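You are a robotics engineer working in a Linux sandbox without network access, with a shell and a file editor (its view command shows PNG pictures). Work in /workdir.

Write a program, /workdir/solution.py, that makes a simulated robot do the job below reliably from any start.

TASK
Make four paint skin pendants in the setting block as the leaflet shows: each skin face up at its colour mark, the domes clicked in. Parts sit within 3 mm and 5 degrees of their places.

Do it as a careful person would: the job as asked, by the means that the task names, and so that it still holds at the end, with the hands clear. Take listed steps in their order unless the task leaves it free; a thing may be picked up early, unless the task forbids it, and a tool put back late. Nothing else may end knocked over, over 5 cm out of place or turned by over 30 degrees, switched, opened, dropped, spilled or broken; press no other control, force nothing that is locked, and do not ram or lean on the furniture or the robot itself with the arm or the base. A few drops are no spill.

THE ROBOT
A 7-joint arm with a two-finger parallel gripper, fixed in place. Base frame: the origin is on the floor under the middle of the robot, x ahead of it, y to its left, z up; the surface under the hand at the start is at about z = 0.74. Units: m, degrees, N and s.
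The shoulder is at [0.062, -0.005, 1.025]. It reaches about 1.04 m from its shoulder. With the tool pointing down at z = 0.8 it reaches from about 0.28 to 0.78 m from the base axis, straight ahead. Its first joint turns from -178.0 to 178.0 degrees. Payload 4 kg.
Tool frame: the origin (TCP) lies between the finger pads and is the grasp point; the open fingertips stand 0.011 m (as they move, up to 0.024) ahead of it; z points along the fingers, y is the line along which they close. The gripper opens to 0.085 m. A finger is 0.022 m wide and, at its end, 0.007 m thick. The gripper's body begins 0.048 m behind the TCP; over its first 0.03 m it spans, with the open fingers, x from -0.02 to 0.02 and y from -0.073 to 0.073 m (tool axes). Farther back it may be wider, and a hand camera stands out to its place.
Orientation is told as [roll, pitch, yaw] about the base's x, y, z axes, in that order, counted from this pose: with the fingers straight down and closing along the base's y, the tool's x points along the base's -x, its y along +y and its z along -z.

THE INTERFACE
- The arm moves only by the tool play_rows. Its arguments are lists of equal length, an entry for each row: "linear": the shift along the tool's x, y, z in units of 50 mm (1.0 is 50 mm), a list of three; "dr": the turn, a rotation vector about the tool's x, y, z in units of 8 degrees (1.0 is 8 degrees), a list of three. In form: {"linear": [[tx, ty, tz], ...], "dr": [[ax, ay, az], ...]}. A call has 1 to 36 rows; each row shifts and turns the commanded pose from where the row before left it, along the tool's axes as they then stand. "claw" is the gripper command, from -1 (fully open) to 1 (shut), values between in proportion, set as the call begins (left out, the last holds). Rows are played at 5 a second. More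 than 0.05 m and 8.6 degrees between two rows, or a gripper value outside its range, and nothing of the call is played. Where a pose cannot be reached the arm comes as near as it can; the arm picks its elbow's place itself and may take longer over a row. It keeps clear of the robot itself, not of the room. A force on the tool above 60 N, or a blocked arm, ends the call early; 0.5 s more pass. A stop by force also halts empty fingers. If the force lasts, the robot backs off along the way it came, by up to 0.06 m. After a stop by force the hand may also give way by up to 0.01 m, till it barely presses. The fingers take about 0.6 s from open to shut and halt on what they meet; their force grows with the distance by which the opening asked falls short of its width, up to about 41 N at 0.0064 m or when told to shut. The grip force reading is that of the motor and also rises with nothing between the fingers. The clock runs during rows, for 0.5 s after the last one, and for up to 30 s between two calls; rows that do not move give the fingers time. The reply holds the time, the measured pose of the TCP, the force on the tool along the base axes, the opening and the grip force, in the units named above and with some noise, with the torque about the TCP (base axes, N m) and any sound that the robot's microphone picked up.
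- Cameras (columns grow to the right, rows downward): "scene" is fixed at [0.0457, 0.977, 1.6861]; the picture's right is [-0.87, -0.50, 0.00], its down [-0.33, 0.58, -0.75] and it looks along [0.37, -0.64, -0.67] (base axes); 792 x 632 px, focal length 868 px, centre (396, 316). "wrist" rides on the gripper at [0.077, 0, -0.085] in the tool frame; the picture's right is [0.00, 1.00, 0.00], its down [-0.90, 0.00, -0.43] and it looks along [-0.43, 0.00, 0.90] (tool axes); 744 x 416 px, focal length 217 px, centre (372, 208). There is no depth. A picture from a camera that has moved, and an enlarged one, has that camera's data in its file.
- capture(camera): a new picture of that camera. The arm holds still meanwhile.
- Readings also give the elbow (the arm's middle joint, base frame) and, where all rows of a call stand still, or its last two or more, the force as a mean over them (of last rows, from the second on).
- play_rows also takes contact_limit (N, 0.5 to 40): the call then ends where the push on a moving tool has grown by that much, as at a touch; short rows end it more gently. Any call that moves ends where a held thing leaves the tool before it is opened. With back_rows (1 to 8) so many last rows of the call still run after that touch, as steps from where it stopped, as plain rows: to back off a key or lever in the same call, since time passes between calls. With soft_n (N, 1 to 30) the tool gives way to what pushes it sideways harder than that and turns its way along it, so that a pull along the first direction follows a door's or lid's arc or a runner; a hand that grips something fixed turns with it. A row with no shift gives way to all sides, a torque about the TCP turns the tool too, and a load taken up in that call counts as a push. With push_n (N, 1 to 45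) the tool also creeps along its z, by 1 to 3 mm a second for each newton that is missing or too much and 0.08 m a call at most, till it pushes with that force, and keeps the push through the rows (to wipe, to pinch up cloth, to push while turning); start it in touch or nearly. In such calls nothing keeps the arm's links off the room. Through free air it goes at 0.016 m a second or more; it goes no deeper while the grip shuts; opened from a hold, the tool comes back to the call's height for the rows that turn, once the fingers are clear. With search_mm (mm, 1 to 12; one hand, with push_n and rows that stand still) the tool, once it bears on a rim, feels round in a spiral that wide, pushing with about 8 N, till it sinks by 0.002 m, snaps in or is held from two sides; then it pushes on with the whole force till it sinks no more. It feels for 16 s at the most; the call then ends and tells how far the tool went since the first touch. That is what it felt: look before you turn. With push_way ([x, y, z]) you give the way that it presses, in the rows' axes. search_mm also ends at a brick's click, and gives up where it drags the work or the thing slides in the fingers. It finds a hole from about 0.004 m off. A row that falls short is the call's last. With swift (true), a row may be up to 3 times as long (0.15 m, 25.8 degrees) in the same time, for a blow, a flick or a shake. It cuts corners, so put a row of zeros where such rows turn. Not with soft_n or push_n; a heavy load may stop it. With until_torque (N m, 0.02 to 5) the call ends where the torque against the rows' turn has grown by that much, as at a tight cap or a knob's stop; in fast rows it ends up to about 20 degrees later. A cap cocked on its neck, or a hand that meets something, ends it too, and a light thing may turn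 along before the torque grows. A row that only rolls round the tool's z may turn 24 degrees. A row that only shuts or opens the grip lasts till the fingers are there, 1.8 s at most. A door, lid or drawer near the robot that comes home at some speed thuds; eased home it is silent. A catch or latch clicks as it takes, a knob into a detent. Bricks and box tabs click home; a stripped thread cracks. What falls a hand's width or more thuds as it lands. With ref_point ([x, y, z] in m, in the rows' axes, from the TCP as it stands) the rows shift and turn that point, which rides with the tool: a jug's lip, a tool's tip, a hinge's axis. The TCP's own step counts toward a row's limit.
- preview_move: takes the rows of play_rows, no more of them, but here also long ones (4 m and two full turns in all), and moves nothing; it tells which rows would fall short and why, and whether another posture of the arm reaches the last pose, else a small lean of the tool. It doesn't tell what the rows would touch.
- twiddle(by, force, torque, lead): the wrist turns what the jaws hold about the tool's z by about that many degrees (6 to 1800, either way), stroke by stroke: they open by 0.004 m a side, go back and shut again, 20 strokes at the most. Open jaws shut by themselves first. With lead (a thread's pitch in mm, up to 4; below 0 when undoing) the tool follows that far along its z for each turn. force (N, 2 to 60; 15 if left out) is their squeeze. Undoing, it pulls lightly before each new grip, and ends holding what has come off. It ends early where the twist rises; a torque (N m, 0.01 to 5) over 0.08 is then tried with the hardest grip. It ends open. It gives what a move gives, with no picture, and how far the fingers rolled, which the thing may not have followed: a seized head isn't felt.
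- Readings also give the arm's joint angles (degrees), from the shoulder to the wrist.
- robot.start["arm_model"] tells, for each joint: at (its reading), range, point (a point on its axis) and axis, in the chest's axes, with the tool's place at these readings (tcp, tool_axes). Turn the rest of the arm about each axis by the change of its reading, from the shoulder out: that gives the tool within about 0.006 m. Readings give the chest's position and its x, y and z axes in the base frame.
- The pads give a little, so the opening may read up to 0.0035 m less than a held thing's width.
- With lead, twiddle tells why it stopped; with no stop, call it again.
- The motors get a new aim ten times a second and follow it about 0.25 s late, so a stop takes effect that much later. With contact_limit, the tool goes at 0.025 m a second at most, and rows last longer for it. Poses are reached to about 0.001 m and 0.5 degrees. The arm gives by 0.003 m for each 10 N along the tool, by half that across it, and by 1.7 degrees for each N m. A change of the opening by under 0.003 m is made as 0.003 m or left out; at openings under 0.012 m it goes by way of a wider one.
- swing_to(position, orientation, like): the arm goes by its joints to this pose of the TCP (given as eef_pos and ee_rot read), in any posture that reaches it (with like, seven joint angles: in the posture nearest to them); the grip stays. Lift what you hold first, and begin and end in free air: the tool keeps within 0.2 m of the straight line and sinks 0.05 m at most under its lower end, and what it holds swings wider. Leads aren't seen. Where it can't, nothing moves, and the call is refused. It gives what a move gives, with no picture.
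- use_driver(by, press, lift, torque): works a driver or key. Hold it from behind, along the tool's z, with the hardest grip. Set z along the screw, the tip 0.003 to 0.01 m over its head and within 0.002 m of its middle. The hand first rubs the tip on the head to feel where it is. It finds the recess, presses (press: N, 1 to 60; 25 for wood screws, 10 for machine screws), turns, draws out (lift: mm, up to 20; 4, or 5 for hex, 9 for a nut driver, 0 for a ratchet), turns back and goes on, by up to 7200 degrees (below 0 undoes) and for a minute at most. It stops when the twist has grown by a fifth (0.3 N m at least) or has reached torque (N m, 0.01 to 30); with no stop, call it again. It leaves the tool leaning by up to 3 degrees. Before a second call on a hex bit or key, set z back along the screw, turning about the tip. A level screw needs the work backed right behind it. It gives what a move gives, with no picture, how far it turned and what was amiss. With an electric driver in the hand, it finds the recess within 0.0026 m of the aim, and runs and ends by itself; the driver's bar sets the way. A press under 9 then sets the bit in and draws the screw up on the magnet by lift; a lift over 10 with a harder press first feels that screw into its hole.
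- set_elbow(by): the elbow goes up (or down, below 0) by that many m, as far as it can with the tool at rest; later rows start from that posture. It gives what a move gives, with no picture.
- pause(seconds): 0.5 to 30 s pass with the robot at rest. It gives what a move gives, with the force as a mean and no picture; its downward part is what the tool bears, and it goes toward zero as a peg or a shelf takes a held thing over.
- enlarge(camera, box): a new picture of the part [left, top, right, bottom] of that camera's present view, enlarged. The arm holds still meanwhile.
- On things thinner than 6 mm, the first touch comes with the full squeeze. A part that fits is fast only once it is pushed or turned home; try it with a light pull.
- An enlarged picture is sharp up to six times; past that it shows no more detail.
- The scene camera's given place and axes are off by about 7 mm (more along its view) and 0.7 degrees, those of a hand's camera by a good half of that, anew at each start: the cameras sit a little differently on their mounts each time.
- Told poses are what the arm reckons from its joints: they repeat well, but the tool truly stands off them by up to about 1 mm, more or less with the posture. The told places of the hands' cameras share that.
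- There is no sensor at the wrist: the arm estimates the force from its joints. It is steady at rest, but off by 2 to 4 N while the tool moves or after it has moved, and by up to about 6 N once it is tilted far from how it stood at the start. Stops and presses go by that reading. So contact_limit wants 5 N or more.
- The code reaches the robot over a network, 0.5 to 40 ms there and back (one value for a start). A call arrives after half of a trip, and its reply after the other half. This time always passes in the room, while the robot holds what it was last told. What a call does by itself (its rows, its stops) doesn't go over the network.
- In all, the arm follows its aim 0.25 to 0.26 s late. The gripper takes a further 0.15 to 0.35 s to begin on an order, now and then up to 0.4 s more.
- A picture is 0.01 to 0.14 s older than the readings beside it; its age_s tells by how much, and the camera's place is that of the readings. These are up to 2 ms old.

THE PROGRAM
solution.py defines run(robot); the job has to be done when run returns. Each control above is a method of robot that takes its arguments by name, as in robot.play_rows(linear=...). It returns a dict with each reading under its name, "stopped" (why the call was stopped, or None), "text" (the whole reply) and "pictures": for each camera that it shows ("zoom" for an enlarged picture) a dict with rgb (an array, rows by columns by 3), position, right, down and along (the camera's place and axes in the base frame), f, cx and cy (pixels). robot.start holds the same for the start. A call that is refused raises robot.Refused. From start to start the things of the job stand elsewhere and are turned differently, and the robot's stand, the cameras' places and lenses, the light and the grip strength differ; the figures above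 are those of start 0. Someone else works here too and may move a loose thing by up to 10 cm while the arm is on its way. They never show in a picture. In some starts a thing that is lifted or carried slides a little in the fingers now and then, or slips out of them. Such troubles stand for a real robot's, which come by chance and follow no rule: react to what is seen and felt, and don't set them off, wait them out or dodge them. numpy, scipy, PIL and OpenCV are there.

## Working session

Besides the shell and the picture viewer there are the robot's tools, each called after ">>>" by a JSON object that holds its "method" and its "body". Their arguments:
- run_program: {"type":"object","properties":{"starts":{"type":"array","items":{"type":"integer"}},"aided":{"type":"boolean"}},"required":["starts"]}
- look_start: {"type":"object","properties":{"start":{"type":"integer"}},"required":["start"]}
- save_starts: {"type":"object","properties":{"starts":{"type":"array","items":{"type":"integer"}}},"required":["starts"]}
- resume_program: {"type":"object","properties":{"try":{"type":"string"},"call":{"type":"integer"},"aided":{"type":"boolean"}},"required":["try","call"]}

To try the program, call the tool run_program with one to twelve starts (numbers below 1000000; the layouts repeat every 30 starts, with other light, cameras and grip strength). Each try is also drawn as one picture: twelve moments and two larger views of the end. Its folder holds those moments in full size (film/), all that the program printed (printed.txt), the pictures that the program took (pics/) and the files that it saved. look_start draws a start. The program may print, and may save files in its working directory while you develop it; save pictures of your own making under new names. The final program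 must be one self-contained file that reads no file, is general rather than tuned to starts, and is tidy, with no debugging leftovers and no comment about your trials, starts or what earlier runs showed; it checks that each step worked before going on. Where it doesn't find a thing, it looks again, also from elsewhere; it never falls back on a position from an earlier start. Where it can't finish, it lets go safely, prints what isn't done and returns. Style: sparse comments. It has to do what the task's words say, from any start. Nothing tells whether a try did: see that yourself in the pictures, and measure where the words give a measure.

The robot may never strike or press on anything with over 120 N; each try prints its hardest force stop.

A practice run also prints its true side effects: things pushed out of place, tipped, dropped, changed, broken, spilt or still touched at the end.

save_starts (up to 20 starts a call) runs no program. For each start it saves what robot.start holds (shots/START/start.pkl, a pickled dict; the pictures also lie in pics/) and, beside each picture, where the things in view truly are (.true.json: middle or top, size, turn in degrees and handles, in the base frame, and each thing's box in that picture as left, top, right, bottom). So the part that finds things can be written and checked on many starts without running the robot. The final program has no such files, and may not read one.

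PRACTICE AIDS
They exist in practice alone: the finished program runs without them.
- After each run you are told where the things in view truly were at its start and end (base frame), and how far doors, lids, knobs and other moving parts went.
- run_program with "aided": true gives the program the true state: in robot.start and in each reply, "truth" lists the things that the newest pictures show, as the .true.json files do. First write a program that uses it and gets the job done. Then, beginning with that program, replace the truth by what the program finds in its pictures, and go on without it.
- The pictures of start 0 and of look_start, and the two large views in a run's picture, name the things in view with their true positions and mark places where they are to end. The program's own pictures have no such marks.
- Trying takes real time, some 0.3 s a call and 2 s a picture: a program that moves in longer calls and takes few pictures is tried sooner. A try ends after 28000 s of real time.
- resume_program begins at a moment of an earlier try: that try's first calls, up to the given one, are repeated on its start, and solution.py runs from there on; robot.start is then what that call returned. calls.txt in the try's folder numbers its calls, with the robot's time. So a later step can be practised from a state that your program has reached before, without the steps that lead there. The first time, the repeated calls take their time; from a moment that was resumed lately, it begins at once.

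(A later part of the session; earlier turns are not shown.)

```bash
cd /workdir/dev; cat src/f_table.py src/g_eyes.py src/h_bench.py
```

```text
def chroma(rgb):
    """Colour as a complex number: its angle is the hue, its size the saturation."""
    return rgb @ np.exp(2j * np.pi * np.arange(3) / 3) / (rgb.max(-1) + 15)


def disc(diameter):
    return cv2.getStructuringElement(cv2.MORPH_ELLIPSE, (diameter, diameter))


class Overview:
    """Wide pictures as one plan of the table, with colours told against that of the bare top."""
    COUNT, STEP = 700, 2 * MM

    def __init__(self, views, middle):
        rows, columns = np.mgrid[:self.COUNT, :self.COUNT] + 0.5
        self.middle = middle
        self.points = middle + self.STEP * np.dstack([columns - self.COUNT / 2, self.COUNT / 2 - rows, 0 * rows])
        self.rgb, nearest = np.zeros(self.points.shape, np.float32), np.full(rows.shape, np.inf)
        for view in views:
            plan = view.from_above(middle, self.COUNT, self.STEP)
            distance = np.linalg.norm((self.points - view.eye)[..., :2], axis=2)
            better = (plan.valid > 0) & plan.clear_of_hand(np.dstack([columns, rows])) & (distance < nearest)
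            self.rgb[better], nearest[better] = plan.rgb[better], distance[better]
        self.seen = np.isfinite(nearest)
        near = self.rgb[nearest < 0.3]
        self.top_colour = np.median(near[near[:, 0] >= np.percentile(near[:, 0], 35)], axis=0) + 1
        self.shade = self.rgb / self.top_colour
        self.dark = np.clip((0.8 - self.shade[..., 0]) / 0.15, 0, 1) * self.seen

    def read(self, image, points):
        return sample(image, self.COUNT / 2 + (points - self.middle)[..., :2] * (1, -1) / self.STEP)

    def block_guesses(self):
        """Poses at which four colour marks lie in a row on a dark block, best first."""
        vivid = np.minimum(np.ptp(self.rgb, axis=2) / self.top_colour.max(), 0.6)
        grey = self.dark * np.clip(1.5 - 4 * vivid, 0, 1)
        spots = blurred(vivid, 2.5) * blurred(self.dark, 8)
        spots = self.points[(spots == ndimage.maximum_filter(spots, 13)) & (spots > 0.08)]
        marks = np.array([(x + dx, MARK_Y, 0) for x in NEST_X for dx in (-5 * MM, 5 * MM)])
        bare = np.array([(x, y, 0) for x in np.arange(-2, 3) * NEST_PITCH for y in (MARK_Y, -12 * MM, 33 * MM)])
        guesses = []
        for a in spots:
            for b in spots[np.abs(np.linalg.norm(spots - a, axis=1) - 3 * NEST_PITCH) < 12 * MM]:
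                rot = turn_z(heading(b - a))
                origin = (a + b) / 2 - rot[:, 1] * MARK_Y
                colourful = np.sort(self.read(vivid, origin + marks @ rot.T))[:4].mean()
                black = self.read(grey, origin + bare @ rot.T).mean()
                guesses.append((colourful * black ** 3, np.r_[origin, heading(b - a)]))
        guesses.sort(key=lambda guess: -guess[0])
        return [pose for score, pose in guesses[:2] if score > 0.17]

    def boards(self, block):
        dark = (self.shade[..., 0] < 0.65) & (np.abs(chroma(self.rgb)) < 0.25) & self.seen
        dark &= block.outside(self.points) > 6 * MM
        labels = ndimage.label(cv2.morphologyEx(dark.astype(np.uint8), cv2.MORPH_OPEN, disc(7)))[0]
        areas = np.bincount(labels.ravel()) * self.STEP ** 2
        boards = []
        for label in np.nonzero((areas > 0.012) & (areas < 0.05))[0]:
            points = self.points[ndimage.binary_fill_holes(labels == label)]
            board = max((slab_round(points, yaw, self.STEP) for yaw in np.arange(0, 90.0)),
                        key=lambda slab: 2 * (slab.outside(points) < 0).sum() - slab.size.prod() / self.STEP ** 2)
            if board.size.min() > 0.11 and board.size.max() < 0.3:
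                boards.append(board)
        return boards

    def overhang(self, slabs):
        """A map of the distance beyond the free top, which ends at the leaflet, a cloth or the edge."""
        level = self.shade.mean(2)
        free = (np.ptp(self.shade, axis=2) < 0.13 * level) & (np.abs(level - 0.9) < 0.4)
        free = cv2.morphologyEx(free.astype(np.uint8), cv2.MORPH_OPEN, disc(5))
        for slab in slabs:
            free |= slab.outside(self.points) < 10 * MM
        free |= np.linalg.norm(self.points[..., :2], axis=2) < NEAR_ZONE
        free = cv2.morphologyEx(free, cv2.MORPH_CLOSE, disc(31))
        return cv2.distanceTransform(1 - free, cv2.DIST_L2, 5) * self.STEP


class Slab:
    """A rectangle on the table with a level top: a board or the block."""

    def __init__(self, centre, yaw, size):
        self.centre, self.yaw, self.size = centre, yaw, np.asarray(size)

    def outside(self, points):
        """How far the points lie outside of it; below 0 within."""
        return (np.abs(((points - self.centre) @ turn_z(self.yaw))[..., :2]) - self.size / 2).max(-1)


def slab_round(points, yaw, step):
    """The board of this yaw round the points, without their narrow spurs."""
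    ends = []
    for values in (points @ turn_z(yaw))[:, :2].T:
        counts, edges = np.histogram(values, np.arange(values.min() - step, values.max() + 2 * step, step))
        counts = ndimage.uniform_filter1d(counts, 3)
        wide = np.nonzero(counts > 0.35 * counts.max())[0]
        ends.append((edges[wide[0]], edges[wide[-1] + 1]))
    return Slab(turn_z(yaw) @ np.r_[np.mean(ends, 1), BOARD_Z], yaw, np.ptp(ends, axis=1))


class Eyes:
    """The wrist camera."""

    def __init__(self, arm):
        picture = arm.robot.start["pictures"]["wrist"]
        self.arm, self.f = arm, picture["f"]
        self.centre, self.size = np.array([picture["cx"], picture["cy"]]), np.array(picture["rgb"].shape[1::-1])
        self.mount = np.zeros(6)

    def stand(self, eye, lean=0.0):
        pose = self.arm.camera_pose(eye, lean)
        return pose is not None and self.arm.travel(*pose)

    def wide(self):
        self.arm.rest()
        picture = self.arm.robot.capture(camera="wrist")["pictures"]["wrist"]
        return View(picture, self.arm.pos, self.arm.gap, self.mount)

    def look(self, points):
        """An enlarged picture that frames the points."""
        arm = self.arm
        arm.rest()
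        local = ((points - arm.pos) @ arm.rot - CAMERA_AT - self.mount[:3]) @ CAMERA_AXES @ turn(self.mount[3:])
        uv = self.centre + self.f * local[:, :2] / np.maximum(local[:, 2:], MM)
        low, high = np.clip(uv.min(0), 0, self.size), np.clip(uv.max(0), 0, self.size)
        size = self.size * max(((high - low) / self.size).max(), 1 / 6)
        corner = np.clip((low + high - size) / 2, 0, self.size - size)
        box = np.round(np.r_[corner, corner + size]).astype(int).tolist()
        return View(arm.robot.enlarge(camera="wrist", box=box)["pictures"]["zoom"], arm.pos, arm.gap, self.mount)

    def overhead(self, bearing, radius=0.58):
        self.stand(at_height(self.arm.shoulder + radius * towards(bearing), TABLE_Z + 0.39), 16)
        return self.wide()

    def finger_views(self, bearing):
        """Pictures of the fingertips against the table, at two openings."""
        arm = self.arm
        p = at_height(arm.shoulder + 0.45 * towards(bearing), TABLE_Z + 0.12)
        arm.travel(p, arm.attitude(p))
        views = []
        for opening in (40 * MM, FULL_OPEN):
            arm.set_opening(opening)
            frame = finger_edges(opening + 20 * MM)[0]
            views.insert(0, self.look(arm.pos + np.vstack([frame + (15 * MM, 0, 0), frame - (15 * MM, 0, 0)]) @ arm.rot.T))
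        return views

    def identify(self, spot):
        """What lies at this spot, from three sides; None if nothing does."""
        outward = towards(self.arm.bearing(spot))
        spot, views = at_height(spot, TABLE_Z + 16 * MM), []
        for out, side in ((0.03, 0), (-0.03, 0.08), (-0.03, -0.08)):
            self.stand(at_height(spot, TABLE_Z + 0.185) + out * outward + side * np.cross(UP, outward))
            views.append(self.look(ring_round(spot - 8 * MM * UP, 31 * MM)))
            if len(views) == 1:
                found = [p for _, p in round_things(views[0], spot, 160) if apart(p, spot) < 18 * MM]
                if not found:
                    return None
                spot = min(found, key=lambda p: apart(p, spot))
        parts = best_matches(views, spot, 12 * MM, [resting_guess(kind) for kind in (TRAY, SKIN, DOME)])
        best = max(part.score for part in parts)
        parts = [part.polished(views) for part in parts if part.score > max(0.25, 0.8 * best)]
        best = max(parts, key=lambda part: part.score * part.share, default=None)
        return best.read_face(views) if best and best.share > 0.55 else None

    def find_again(self, part, span, rises=(0,), tilts=(0,), view=None):
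        """The part's pose from one picture, near where it is thought to be; None if it is not there."""
        view = view or self.look(ring_round(part.base, part.kind.radius + span + 6 * MM))
        middle = part.base + part.kind.wall * UP
        seen = best_matches([view], middle, span, [guess_near(part, rises, tilts)], 0.3 * MM)[0]
        spread = [MM, MM, MM if len(rises) > 1 else 0.1 * MM] + [0.04 if len(tilts) > 1 else 0.005] * 2
        seen = seen.polished([view], spread)
        seen.pointer, seen.colour = part.pointer, part.colour
        if seen.kind is TRAY:
            seen.read_face([view])
        return seen if seen.score > 0.25 and seen.share > 0.55 else None


class Bench:
    """What is known of the things on the table, and the search for them."""

    def __init__(self, eyes):
        self.eyes, self.arm = eyes, eyes.arm
        self.block, self.boards, self.hues = None, [], None
        self.parts, self.spots, self.posts = [], [], []
        self.map = self.overhangs = None
        self.unsearched = np.zeros((0, 3))

    def nest(self, i):
        return self.block.centre + turn_z(self.block.yaw) @ (NEST_X[i], NEST_Y, 0)

    def loop_way(self):
        return towards(self.block.yaw + 90)

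    def block_pose(self):
        return np.r_[self.block.centre, self.block.yaw]

    def set_block(self, pose):
        self.block = Slab(pose[:3], pose[3], BLOCK_SIZE)

    def block_view(self, pose):
        """A picture of the whole block from above."""
        outward = towards(self.arm.bearing(pose[:3]))
        self.eyes.stand(at_height(pose[:3] + 0.01 * outward, BLOCK_Z + 0.21))
        frame = [ring_round(pose[:3] + turn_z(pose[3]) @ (x, -5 * MM, 0), 45 * MM) for x in NEST_X[[0, 3]]]
        return self.eyes.look(np.vstack(frame))

    def find_block(self):
        first = self.arm.bearing(self.arm.pos if self.block is None else self.block.centre)
        for turned, radius in ((0, 0.58), (-25, 0.58), (25, 0.58), (0, 0.48), (-55, 0.55), (55, 0.55), (0, 0.66),
                               (-90, 0.55), (90, 0.55)):
            view = self.eyes.overhead(np.clip(first + turned, -150, 150), radius)
            for pose in Overview([view], at_height(view.eye, BLOCK_Z)).block_guesses():
                view = self.block_view(pose)
                pose = min(Overview([view], pose[:3]).block_guesses() + [pose], key=lambda p: p is pose)
                pose, share = fit_edges([view], block_outline, pose, [4 * MM] * 3 + [2], (20, 14, 9, 5, 3, 2))
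                if share > 0.45:
                    return self.set_block(pose)
        raise Trouble("the setting block is not to be seen")

    def calibrate(self):
        """Learns how the camera sits on its mount, and the marks' colours."""
        for turned in (0, -20, 20):
            fingers = self.eyes.finger_views(self.arm.bearing(self.block.centre) + turned)
            view = self.block_view(self.block_pose())
            mount, pose, share = fit_mount(fingers, view, self.block_pose())
            if share > 0.35 and abs(pose[2] - BLOCK_Z) < 3 * MM:
                self.eyes.mount = mount
                self.set_block(pose)
                marks = [self.nest(i) + (MARK_Y - NEST_Y) * self.loop_way() for i in range(4)]
                self.hues = np.array([face_colour(view, mark, UP, 5 * MM) for mark in marks])
                return
            self.find_block()
        raise Trouble("the camera cannot be squared with the fingers")

    def survey(self):
        bearing = self.arm.bearing(self.block.centre)
        views = [self.eyes.overhead(bearing + turned, radius) for turned, radius in ((-25, 0.58), (0, 0.58), (22, 0.66))]
        self.map = Overview(views, at_height(self.block.centre, BOARD_Z - 2 * MM))
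        self.boards = self.map.boards(self.block)
        self.overhangs = self.map.overhang(self.boards + [self.block])
        for board in self.boards:
            self.search_round([board.centre])
            self.unsearched = self.unsearched[board.outside(self.unsearched) < 20 * MM]
            while len(self.unsearched):
                self.search_on()
        self.search_round([self.block.centre] + [board.centre for board in self.boards])

    def overhang(self, points):
        return self.map.read(self.overhangs, points)

    def places(self):
        """A grid over the free top within reach."""
        points = self.map.points[::8, ::8].reshape(-1, 3)
        reach = np.linalg.norm((points - self.arm.shoulder)[:, :2], axis=1)
        return points[(self.overhang(points) < 15 * MM) & (reach > 0.3) & (reach < 0.92)]

    def search_round(self, way):
        """Starts a new search that spreads out from these points."""
        points = self.places()
        distance = np.min([np.linalg.norm((points - p)[:, :2], axis=1) for p in way], axis=0)
        self.unsearched = points[np.argsort(distance)][:np.count_nonzero(distance < 0.45)]

    def search_on(self):
        """Takes a picture of the next patch and notes the round things in it."""
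        first = self.unsearched[0]
        patch = self.unsearched[np.linalg.norm(self.unsearched - first, axis=1) < 0.07]
        middle = at_height(patch.mean(0), TABLE_Z + 16 * MM)
        eye = self.arm.pos + self.arm.rot @ CAMERA_AT
        self.arm.set_opening(FULL_OPEN) if self.arm.opening < FULL_OPEN else None
        self.eyes.stand(at_height(middle - 0.02 * towards(self.arm.bearing(middle)), TABLE_Z + 0.27))
        view = self.eyes.look(ring_round(middle, 0.07))
        uv = view.project(self.unsearched[:, None] + ring_round(np.zeros(3), 27 * MM))
        shown = (view.inside(uv) & view.clear_of_hand(uv)).all(1)
        shown[0] |= not shown.any() or apart(middle, first) < 10 * MM
        self.unsearched = self.unsearched[~shown]
        for _, spot in round_things(view, middle, 560):
            known = self.spots + [part.base for part in self.parts] + [self.nest(i) for i in range(4)]
            if all(apart(spot, p) > 14 * MM for p in known) and self.overhang(spot[None])[0] < 15 * MM:
                self.spots.append(spot)

    def examine(self, spot):
        """Identifies what lies at the spot and puts it on record."""
        if self.arm.opening < FULL_OPEN:
            self.arm.set_opening(FULL_OPEN)
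        part = self.eyes.identify(spot)
        if part:
            self.parts = [other for other in self.parts if apart(other.base, part.base) > 10 * MM] + [part]
            rests = [z for z in (TABLE_Z, BOARD_Z, BLOCK_Z) if abs(z - part.base[2]) < 2.2 * MM]
            if rests and tilt_of(part.axis) < 2.5:
                part.base, part.axis = at_height(part.base, rests[0]), UP
            elif part.kind is SKIN and tilt_of(part.axis) < 2.5:
                self.posts.append(part.base)
        return part

    def mark_of(self, colour):
        """The number of the mark that has this colour, or None."""
        off = np.abs(np.angle(self.hues * np.conj(colour), deg=True))
        return int(off.argmin()) if abs(colour) > 0.12 and off.min() < 35 else None

    def find(self, kind, i):
        """A loose part of this kind for nest i."""
        while True:
            for part in sorted(self.parts, key=lambda part: apart(part.base, self.nest(i))):
                if part.kind is kind and (kind is not SKIN or self.mark_of(part.colour) == i):
                    return part
            if self.spots:
                self.spots.sort(key=lambda spot: -apart(spot, self.arm.pos))
                self.examine(self.spots.pop())
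            elif len(self.unsearched):
                self.search_on()
            else:
                raise Trouble(f"no {kind.name} is to be found")

    def forget(self, part):
        self.parts = [other for other in self.parts if other is not part]

    def heights(self, points, without=None):
        """The height of whatever lies under each point."""
        height = np.full(points.shape[:-1], TABLE_Z)
        for slab in self.boards + [self.block]:
            height = np.where(slab.outside(points) < 4 * MM, np.maximum(height, slab.centre[2]), height)
        rounds = [(part.base, part.kind.radius + 3 * MM, part.top()) for part in self.parts if part is not without]
        rounds += [(part.base + LOOP_AT * part.pointer, 7 * MM, (part.base + LOOP_AT * part.pointer)[2] + 2.5 * MM)
                   for part in self.parts if part.kind is TRAY and part.pointer is not None]
        rounds += [(spot, 24 * MM, TABLE_Z + 25 * MM) for spot in self.spots]
        rounds += [(post, 11 * MM, post[2]) for post in self.posts]
        for centre, radius, top in rounds:
            near = np.linalg.norm((points - centre)[..., :2], axis=-1) < radius
            height = np.where(near, np.maximum(height, top), height)
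        return height

    def free_place(self):
        """The nearest level place with room for the fingers, if possible on a board."""
        points = self.places()
        reach = np.linalg.norm((points - self.arm.shoulder)[:, :2], axis=1)
        points = points[(reach > 0.42) & (reach < 0.66) & (self.block.outside(points) > 45 * MM)]
        height = self.heights(points)
        inner = self.heights(points[:, None] + ring_round(np.zeros(3), 30 * MM))
        outer = self.heights(points[:, None] + np.vstack([ring_round(np.zeros(3), r * MM) for r in (15, 40)]))
        level = (np.ptp(inner, axis=1) < MM) & (np.abs(outer.max(1) - inner[:, 0]) < MM) & (height < BOARD_Z + MM)
        cost = np.linalg.norm((points - self.arm.pos)[:, :2], axis=1) + 0.25 * (height < BOARD_Z - MM) + 10 * ~level
        return at_height(points[cost.argmin()], height[cost.argmin()])
```

```bash
cd /workdir/dev; cat src/i_hand.py src/j_job.py trace.py
```

```text
GRIP_HEIGHT = {TRAY: 4.2 * MM, SKIN: -0.7 * MM, DOME: 3.3 * MM}
HIGHEST_GRIP = {TRAY: 6.2 * MM, SKIN: 0.8 * MM, DOME: 5.2 * MM}
FINGER_ROOM = 11 * MM
SQUEEZE = 3.5 * MM
HAND_CORNERS = np.array([(100, 25, -75), (100, -25, -75), (20, 73, -48), (20, -73, -48), (-20, 73, -48),
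                         (-20, -73, -48), (-45, 0, -130), (-45, 0, -310), (45, 0, -310), (0, 45, -310),
                         (0, -45, -310)]) * MM


def finger_points(opening):
    """Points on the fingers' ends and outer sides, in the tool frame."""
    return np.array([(x * MM, side * (opening / 2 + out * MM), tip_ahead(opening) - back * MM)
                     for x in np.linspace(-11, 11, 5) for side in (-1, 1)
                     for out, back in ((0, 0), (7.5, 0), (11, 10), (16, 22))])


class Hand:
    """Picks parts up and sets them down. The held part is kept in the tool frame."""

    def __init__(self, bench):
        self.bench, self.eyes, self.arm = bench, bench.eyes, bench.arm
        self.held = None
        self.chance = np.random.default_rng(0)

    def crowding(self, p, rot):
        """A cost for the hand's coming near the leaflet, which leans away from the work."""
        corners = p + HAND_CORNERS @ rot.T
        room = np.maximum(0.45 * (corners[:, 2] - TABLE_Z) - 20 * MM, 0)
        return max((self.bench.overhang(corners) - room).max(), 0) / (4 * MM)

    def plan_grip(self, part, nest, pointer, whim):
        """The best tool pose across the part. A slanted grip costs a second one, from a level place."""
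        arm, kind = self.arm, part.kind
        upright, width = turn(lean_of(part.axis)), 2 * kind.radius
        fingers = np.vstack([finger_points(width + FINGER_ROOM), finger_points(width)])
        options = []
        for way in np.arange(0, 360, 7.5):
            across, fancy = upright @ towards(way), whim * self.chance.random()
            for slant in (0, -8, 8, -16, 16, -24, 24, -32, 32, -40, 40):
                along = turn(across * np.radians(slant)) @ -part.axis
                rot = np.c_[np.cross(across, along), across, along]
                lean = tilt_of(-along)
                cost = fancy + (lean / 20) ** 2 + abs(arm.spin_of(part.base, rot)) / 300 + (slant != 0) * 3 + abs(slant) / 30
                if pointer is not None and part.pointer is not None and not slant:
                    placing = self.levelling(part, heading(pointer)) @ rot
                    cost += 6 * (not arm.reaches(nest + 0.03 * UP, placing))
                    if kind is TRAY:
                        cost += 2 * (part.pointer @ across) ** 2 + 0.7 * (part.pointer @ rot[:, 0] < 0)
                if lean < 38:
                    options.append((cost, slant, rot))
        best = (np.inf, None)
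        for cost, slant, rot in sorted(options, key=lambda option: option[0]):
            if cost >= best[0]:
                break
            for shift in (0, -5 * MM, 5 * MM):
                p = part.base + GRIP_HEIGHT[kind] * part.axis + shift * rot[:, 0] - tip_ahead(width) * rot[:, 2]
                if not (arm.reaches(p, rot) and arm.reaches(p - 0.03 * rot[:, 2], rot)):
                    continue
                points = p + fingers @ rot.T
                gap = 0.1 * MM if kind is SKIN else 0.8 * MM
                rise = max((self.bench.heights(points, part) + gap - points[:, 2]).max() / part.axis[2], 0)
                excess = max(GRIP_HEIGHT[kind] + rise - HIGHEST_GRIP[kind], 0)
                total = cost + (rise + 5 * excess + 0.1 * abs(shift)) / MM + self.crowding(p, rot)
                if total < best[0]:
                    best = (total, (p + (rise - excess) * part.axis, rot))
        if best[1] is None:
            raise Trouble(f"a {kind.name} lies out of reach")
        return best[1]

    @staticmethod
    def levelling(part, pointing):
        """The turn that lays the part level with its pointer at this heading."""
        level = turn(-lean_of(part.axis))
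        return turn_z(pointing - heading(level @ part.pointer)) @ level

    def holds(self):
        return self.held is not None and self.arm.gap > 2 * self.held.kind.radius - SQUEEZE / 2 - 0.4 * MM

    def in_world(self):
        return self.held.moved(self.arm.rot, self.arm.pos)

    def note_held(self, part):
        self.held = part.moved(self.arm.rot.T, -self.arm.rot.T @ self.arm.pos)

    def pick(self, part, nest, pointer, whim):
        arm, bench, kind = self.arm, self.bench, part.kind
        p, rot = self.plan_grip(part, nest, pointer, whim)
        arm.set_opening(2 * kind.radius + FINGER_ROOM)
        if not arm.travel(p - 0.028 * rot[:, 2], rot):
            raise Trouble(f"the hand cannot get over a {kind.name}")
        bench.forget(part)
        seen = self.eyes.find_again(part, 5 * MM)
        if seen is None:
            self.lose([part.base], f"a {kind.name} is no longer where it was")
        p = p + (seen.base - part.base) * (1, 1, 0)
        arm.move(p - 12 * MM * rot[:, 2])
        if arm.feel(p - arm.aim + (kind is SKIN and part.base[2] < bench.heights(part.base) + MM and False) * MM * rot[:, 2], step=2 * MM):
            arm.move(arm.pos - 0.8 * MM * rot[:, 2])
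        blocked = (p - arm.pos) @ rot[:, 2] > 4 * MM
        if not blocked:
            arm.set_opening(2 * kind.radius - SQUEEZE)
            self.note_held(seen)
            self.held.base[1] = 0
        if blocked or not self.holds():
            self.let_go(2 * kind.radius + FINGER_ROOM)
            self.lose([part.base], f"the fingers missed a {kind.name}")
        self.carry([(arm.aim - 8 * MM * rot[:, 2], rot), (at_height(arm.aim - 8 * MM * rot[:, 2], TRAVEL_Z), rot)], 0.015)

    def lose(self, way, why):
        self.held = None
        self.bench.spots.append(way[-1])
        self.bench.search_round(way)
        raise Trouble(why)

    def carry(self, poses, step=0.03):
        start = self.arm.pos
        for _ in range(2):
            arrived = self.arm.follow(poses, step)
            if not self.holds():
                self.lose([start, self.arm.pos], f"a {self.held.kind.name} slipped from the fingers")
            if arrived:
                return
            poses = poses[-1:]
        raise Trouble("the hand cannot get there")

    def check_held(self):
        """Measures how the part sits between the fingers."""
        self.arm.rest()
        part = self.in_world()
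        seen = self.holds() and (self.eyes.find_again(part, 3 * MM, (-MM, 0, MM), (0, 5))
                                 or self.eyes.find_again(part, 12 * MM, np.arange(-8, 9, 2) * MM, range(0, 37, 6)))
        if not self.holds():
            self.lose([self.arm.pos], f"a {part.kind.name} slipped from the fingers")
        if not seen:
            raise Trouble(f"a {part.kind.name} cannot be made out in the fingers")
        self.note_held(seen)

    def pose_for(self, place, pointer=None):
        """The tool pose that has the held part level at the place."""
        arm, part = self.arm, self.in_world()
        if pointer is not None and part.pointer is not None:
            rots = [self.levelling(part, heading(pointer)) @ arm.rot]
        else:
            level = turn(-lean_of(part.axis)) @ arm.rot
            rots = [turn_z(angle) @ level for angle in np.arange(-180, 180, 15.0)]

        def cost(rot):
            p = place - rot @ self.held.base
            turning = abs(arm.spin_of(p, rot) - arm.spin_of(arm.pos, arm.rot))
            return 100 * (not arm.reaches(at_height(p, TRAVEL_Z), rot)) + self.crowding(p, rot) + turning / 60

        rot = min(rots, key=cost)
        return place - rot @ self.held.base, rot

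    def let_go(self, opening):
        arm = self.arm
        arm.set_opening(opening)
        self.held = None
        arm.move(arm.aim - 15 * MM * arm.aim_rot[:, 2], step=0.008)
        arm.move(at_height(arm.aim, TRAVEL_Z))

    def set_aside(self):
        """Lays the held part down on a free, level place."""
        arm, place = self.arm, self.bench.free_place()
        p, rot = self.pose_for(place)
        if arm.aim[2] < TRAVEL_Z - MM:
            self.carry([(at_height(arm.aim, TRAVEL_Z), arm.aim_rot)])
        self.carry([(at_height(p, TRAVEL_Z), rot)] * 2 + [(p + 15 * MM * UP, rot)])
        arm.feel(-22 * MM * UP, step=1.5 * MM)
        self.let_go(2 * self.held.kind.radius + FINGER_ROOM)
        self.bench.spots.append(place)


STEPS = ("tray", "skin", "dome", "click", "final check")
SEAT = {TRAY: 0.0, SKIN: 3.2 * MM, DOME: 6.0 * MM}
TRIES = 8


class Job:
    def __init__(self, robot):
        self.arm = Arm(robot)
        self.eyes = Eyes(self.arm)
        self.bench = Bench(self.eyes)
        self.hand = Hand(self.bench)
        self.stage = [0] * 4
        self.failures = np.zeros((4, len(STEPS)), int)

    def see_block(self, i):
        """Measures the block near nest i from where the hand stands; tells whether it is there."""
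        bench, held = self.bench, self.hand.held and self.hand.in_world()
        view = self.eyes.look(ring_round(bench.nest(i) - 8 * MM * bench.loop_way(), 50 * MM))

        def outline(pose, view):
            uv, normal, sign, weight = block_outline(pose, view, [k for k in range(4) if not self.stage[k]])
            if held:
                rim = view.project(ring_round(held.base, held.kind.radius + 9 * MM)).astype(np.float32)
                hull = cv2.convexHull(rim)
                weight = weight * [cv2.pointPolygonTest(hull, tuple(p), False) < 0 for p in uv]
            return uv, normal, sign, weight

        pose, share = fit_edges([view], outline, bench.block_pose(), [2 * MM, 2 * MM, MM, 1], (16, 10, 6, 4, 2, 2))
        if share > 0.6:
            bench.set_block(pose)
        return share > 0.6

    def face_nest(self, i, pose_at):
        """Stands the hand beside nest i, so that the camera has it in full view."""
        for _ in range(3):
            p, rot = pose_at(self.bench.nest(i))
            p = at_height(p - 0.04 * unit(at_height(rot[:, 0], 0)), TRAVEL_Z)
            if self.hand.held:
                self.hand.carry([(p, rot)])
            else:
                self.arm.travel(p, rot)
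            if self.see_block(i):
                return
            self.bench.find_block()
        raise Trouble("the block cannot be measured")

    def see_tray(self, i):
        nominal = Part(TRAY, self.bench.nest(i), UP)
        return self.eyes.find_again(nominal, 5 * MM, (-MM, 0, 1.5 * MM, 3 * MM), (0, 5, 10))

    def tray_fault(self, i, tray):
        if tray is None:
            return "is not in its nest"
        if apart(tray.base, self.bench.nest(i)) > 1.6 * MM or tilt_of(tray.axis) > 2.8 or tray.base[2] > self.bench.block.centre[2] + 1.7 * MM:
            return "rides on the ring"
        if tray.pointer is None or abs(wrap(heading(tray.pointer) - heading(self.bench.loop_way()))) > 3:
            return "is turned"
        return None

    def fetch(self, kind, i):
        """Gets a part for nest i squarely into the hand."""
        bench, hand = self.bench, self.hand
        for _ in range(4):
            part = bench.find(kind, i)
            pointer = bench.loop_way() if kind is TRAY else None
            hand.pick(part, bench.nest(i), pointer, self.failures[i, self.stage[i]])
            hand.check_held()
            p, rot = hand.pose_for(bench.nest(i), pointer)
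            if tilt_of(-rot[:, 2]) < 6 and abs(self.arm.spin_of(p, rot)) < MAX_SPIN + 8 and (pointer is None or hand.held.pointer is not None):
                return
            hand.set_aside()
            bench.examine(bench.spots.pop())
        raise Trouble(f"no square grip on a {kind.name}")

    def insert(self, kind, i):
        arm, bench, hand = self.arm, self.bench, self.hand
        self.fetch(kind, i)

        def pointer():
            return bench.loop_way() if kind is TRAY else None

        self.face_nest(i, lambda nest: hand.pose_for(nest, pointer()))
        seat = bench.nest(i)
        if kind is not TRAY:
            tray = self.see_tray(i)
            if tray is None:
                self.stage[i] = 0
                raise Trouble("a tray has left its nest")
            seat = tray.base
        clear = RING_HEIGHT if kind is TRAY else TRAY.wall + 2 * MM
        hand.check_held()
        p, rot = hand.pose_for(seat + (clear + 3.5 * MM) * UP, pointer())
        hand.carry([(p + 10 * MM * UP, rot)])
        hand.check_held()
        p, rot = hand.pose_for(seat + (clear + 2.5 * MM) * UP, pointer())
        arm.line_up(p, rot)
        arm.feel(-14 * MM * UP)
        hand.let_go(2 * kind.radius + 7 * MM)

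    def review(self, i):
        """With an empty hand, a fresh look at nest i. Gives its tray."""
        rot = self.arm.aim_rot
        if tilt_of(-rot[:, 2]) > 6 or apart(self.arm.pos, self.bench.nest(i)) > 0.02:
            rot = self.arm.attitude(self.bench.nest(i), 0)
        self.face_nest(i, lambda nest: (nest, rot))
        return self.see_tray(i)

    def set_tray(self, i):
        self.insert(TRAY, i)
        fault = self.tray_fault(i, self.review(i))
        if fault:
            self.hand.lose([self.bench.nest(i)], f"the tray {fault}")

    def set_skin(self, i):
        self.insert(SKIN, i)
        tray = self.review(i)
        view = self.eyes.look(ring_round(self.bench.nest(i), 25 * MM))
        if self.bench.mark_of(face_colour(view, self.bench.nest(i) + 5 * MM * UP, UP)) != i:
            self.hand.lose([self.bench.nest(i)], "the skin is not in its tray")
        self.eyes.find_again(Part(SKIN, tray.base + SEAT[SKIN] * UP, UP), 5 * MM, np.arange(-1, 8, 2) * MM, (0, 5, 10, 15), view)

    def set_dome(self, i):
        self.insert(DOME, i)
        tray = self.review(i)
        self.eyes.find_again(Part(DOME, tray.base + SEAT[DOME] * UP, UP), 5 * MM, np.arange(-1, 5) * MM, (0, 5, 10, 15))

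    def click(self, i):
        arm = self.arm
        tray = self.review(i)
        arm.set_opening(0)
        top = tray.base + (SEAT[DOME] + 12.8 * MM + tip_ahead(0)) * UP
        arm.travel(top + 6 * MM * UP, arm.aim_rot)
        arm.feel(-10 * MM * UP)
        clicked = False
        for _ in range(14):
            arm.move(arm.aim - 2 * MM * UP)
            clicked = "heard" in arm.text
            if clicked or arm.force[2] > 35:
                break
        arm.move(at_height(arm.aim, top[2] + 5 * MM), step=0.005)
        arm.move(at_height(arm.aim, TRAVEL_Z))
        if not clicked:
            raise Trouble("the dome did not click")

    def final_check(self, i):
        fault = self.tray_fault(i, self.review(i))
        if fault:
            raise Trouble(f"the pendant {fault}")

    def work(self):
        self.bench.find_block()
        self.bench.calibrate()
        self.bench.survey()
        actions = (self.set_tray, self.set_skin, self.set_dome, self.click, self.final_check)
        while True:
            open_nests = [i for i in range(4) if self.stage[i] < len(STEPS) and self.failures[i, self.stage[i]] < TRIES]
            if not open_nests:
                return
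            i = min(open_nests, key=lambda i: self.stage[i] - (self.stage[i] == 3))
            stage = self.stage[i]
            try:
                actions[stage](i)
                self.stage[i] += 1
            except Trouble as trouble:
                print(f"pendant {i + 1}, {STEPS[stage]}: {trouble}")
                self.failures[i, stage] += 1
                if self.hand.held:
                    self.hand.set_aside()


def run(robot):
    job = Job(robot)
    try:
        job.work()
    except Trouble as trouble:
        print(trouble)
    job.arm.move(at_height(job.arm.aim, TABLE_Z + 0.15))
    for i, stage in enumerate(job.stage):
        if stage < len(STEPS):
            print(f"Not done: pendant {i + 1} lacks", ", ".join(STEPS[stage:]))


# ---- development tracing
import time as _time, functools as _ft
np.set_printoptions(precision=1, suppress=True, linewidth=200)
_S = dict(t=0.0, n=0, truth=None, pic=0)
def _d(p):
    if p is None: return 'None'
    return '%s %s tilt %.1f sc %.2f sh %.2f %s' % (p.kind.name, p.base * 1e3, tilt_of(p.axis), p.score, p.share,
        ('ptr %.1f' % heading(p.pointer)) if p.pointer is not None else ('hue %.0f %.2f' % (np.angle(p.colour, deg=True), abs(p.colour)) if p.kind is SKIN else ''))
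def _log(*a): print('%6.1f #%d' % (_S['t'], _S['n']), *a)
def _wrap(cls, name, after):
    f = getattr(cls, name)
    @_ft.wraps(f)
    def g(self, *a, **k):
        r = f(self, *a, **k); m = after(self, r, *a, **k)
        if m is not None: _log(name, m)
        return r
    setattr(cls, name, g)
class _Robot:
    def __init__(s, r): s.r = r; s.start = r.start; s.Refused = r.Refused
    def __getattr__(s, n):
        f = getattr(s.r, n)
        def g(**k):
            o = f(**k); _S['n'] += 1; _S['t'] = o.get('clock', _S['t'])
            if o.get('truth'): _S['truth'] = o['truth']
            t = o['text']
            if o.get('stopped') or 'heard' in t or 'out of reach' in t:
                _log('   !', (o.get('stopped') or '')[:130], [l[:110] for l in t.split('\n') if 'heard' in l or 'out of reach' in l], np.array(o['eef_pos']) * 1e3, o['contact_force'], o['finger_gap'])
            return o
        return g
_wrap(Eyes, 'identify', lambda s, r, spot: '%s -> %s' % (spot[:2] * 1e3, _d(r)))
_wrap(Eyes, 'find_again', lambda s, r, part, *a, **k: '%s  d %s' % (_d(r), '' if r is None else (r.base - part.base) * 1e3))
_wrap(Bench, 'find_block', lambda s, r: s.block_pose() * (1e3, 1e3, 1e3, 1))
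_wrap(Bench, 'calibrate', lambda s, r: '%s %s %s hues %s' % (s.eyes.mount[:3] * 1e3, np.degrees(s.eyes.mount[3:]), s.block_pose() * (1e3, 1e3, 1e3, 1), np.angle(s.hues, deg=True)))
def _survey(s, r):
    im = s.map.rgb.copy(); im[s.overhangs > 0] = im[s.overhangs > 0] * .6 + (100, 0, 0)
    for b in s.boards: im[np.abs(b.outside(s.map.points)) < .0012] = (0, 255, 0)
    for p in s.spots: im[np.abs(np.linalg.norm((s.map.points - p)[..., :2], axis=2) - .024) < .001] = (255, 255, 0)
    cv2.imwrite('map.png', im[..., ::-1])
    return '%d spots, boards %s' % (len(s.spots), [(b.size * 1e3).round().tolist() for b in s.boards])
_wrap(Bench, 'survey', _survey)
_wrap(Hand, 'plan_grip', lambda s, r, part, *a: '%s lean %.0f slant %.0f spin %.0f h %.1f' % (part.kind.name, tilt_of(-r[1][:, 2]), np.degrees(np.arccos(min(1, -r[1][:, 2] @ part.axis))), s.arm.spin_of(*r), 1e3 * (r[0] + tip_ahead(2 * part.kind.radius) * r[1][:, 2] - part.base) @ part.axis))
_wrap(Hand, 'check_held', lambda s, r: 'base %s axis %s gap %.1f' % (s.held.base * 1e3, np.degrees(s.held.axis[:2]), s.arm.gap * 1e3))
_wrap(Hand, 'set_aside', lambda s, r, *a: s.bench.spots[-1] * 1e3)
_wrap(Arm, 'line_up', lambda s, r, p, rot: (s.pos - p) * 1e3)
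_wrap(Job, 'see_block', lambda s, r, i, *a: '%s nest %d %s yaw %.1f' % (r, i, s.bench.nest(i) * 1e3, s.bench.block.yaw))
for _n in ('set_tray', 'set_skin', 'set_dome', 'click', 'final_check'):
    _wrap(Job, _n, lambda s, r, i: '=========== done %d' % i)
_run = run
def run(robot):
    t = _time.time(); _run(_Robot(robot)); _log('end, real %.0f s' % (_time.time() - t))
```

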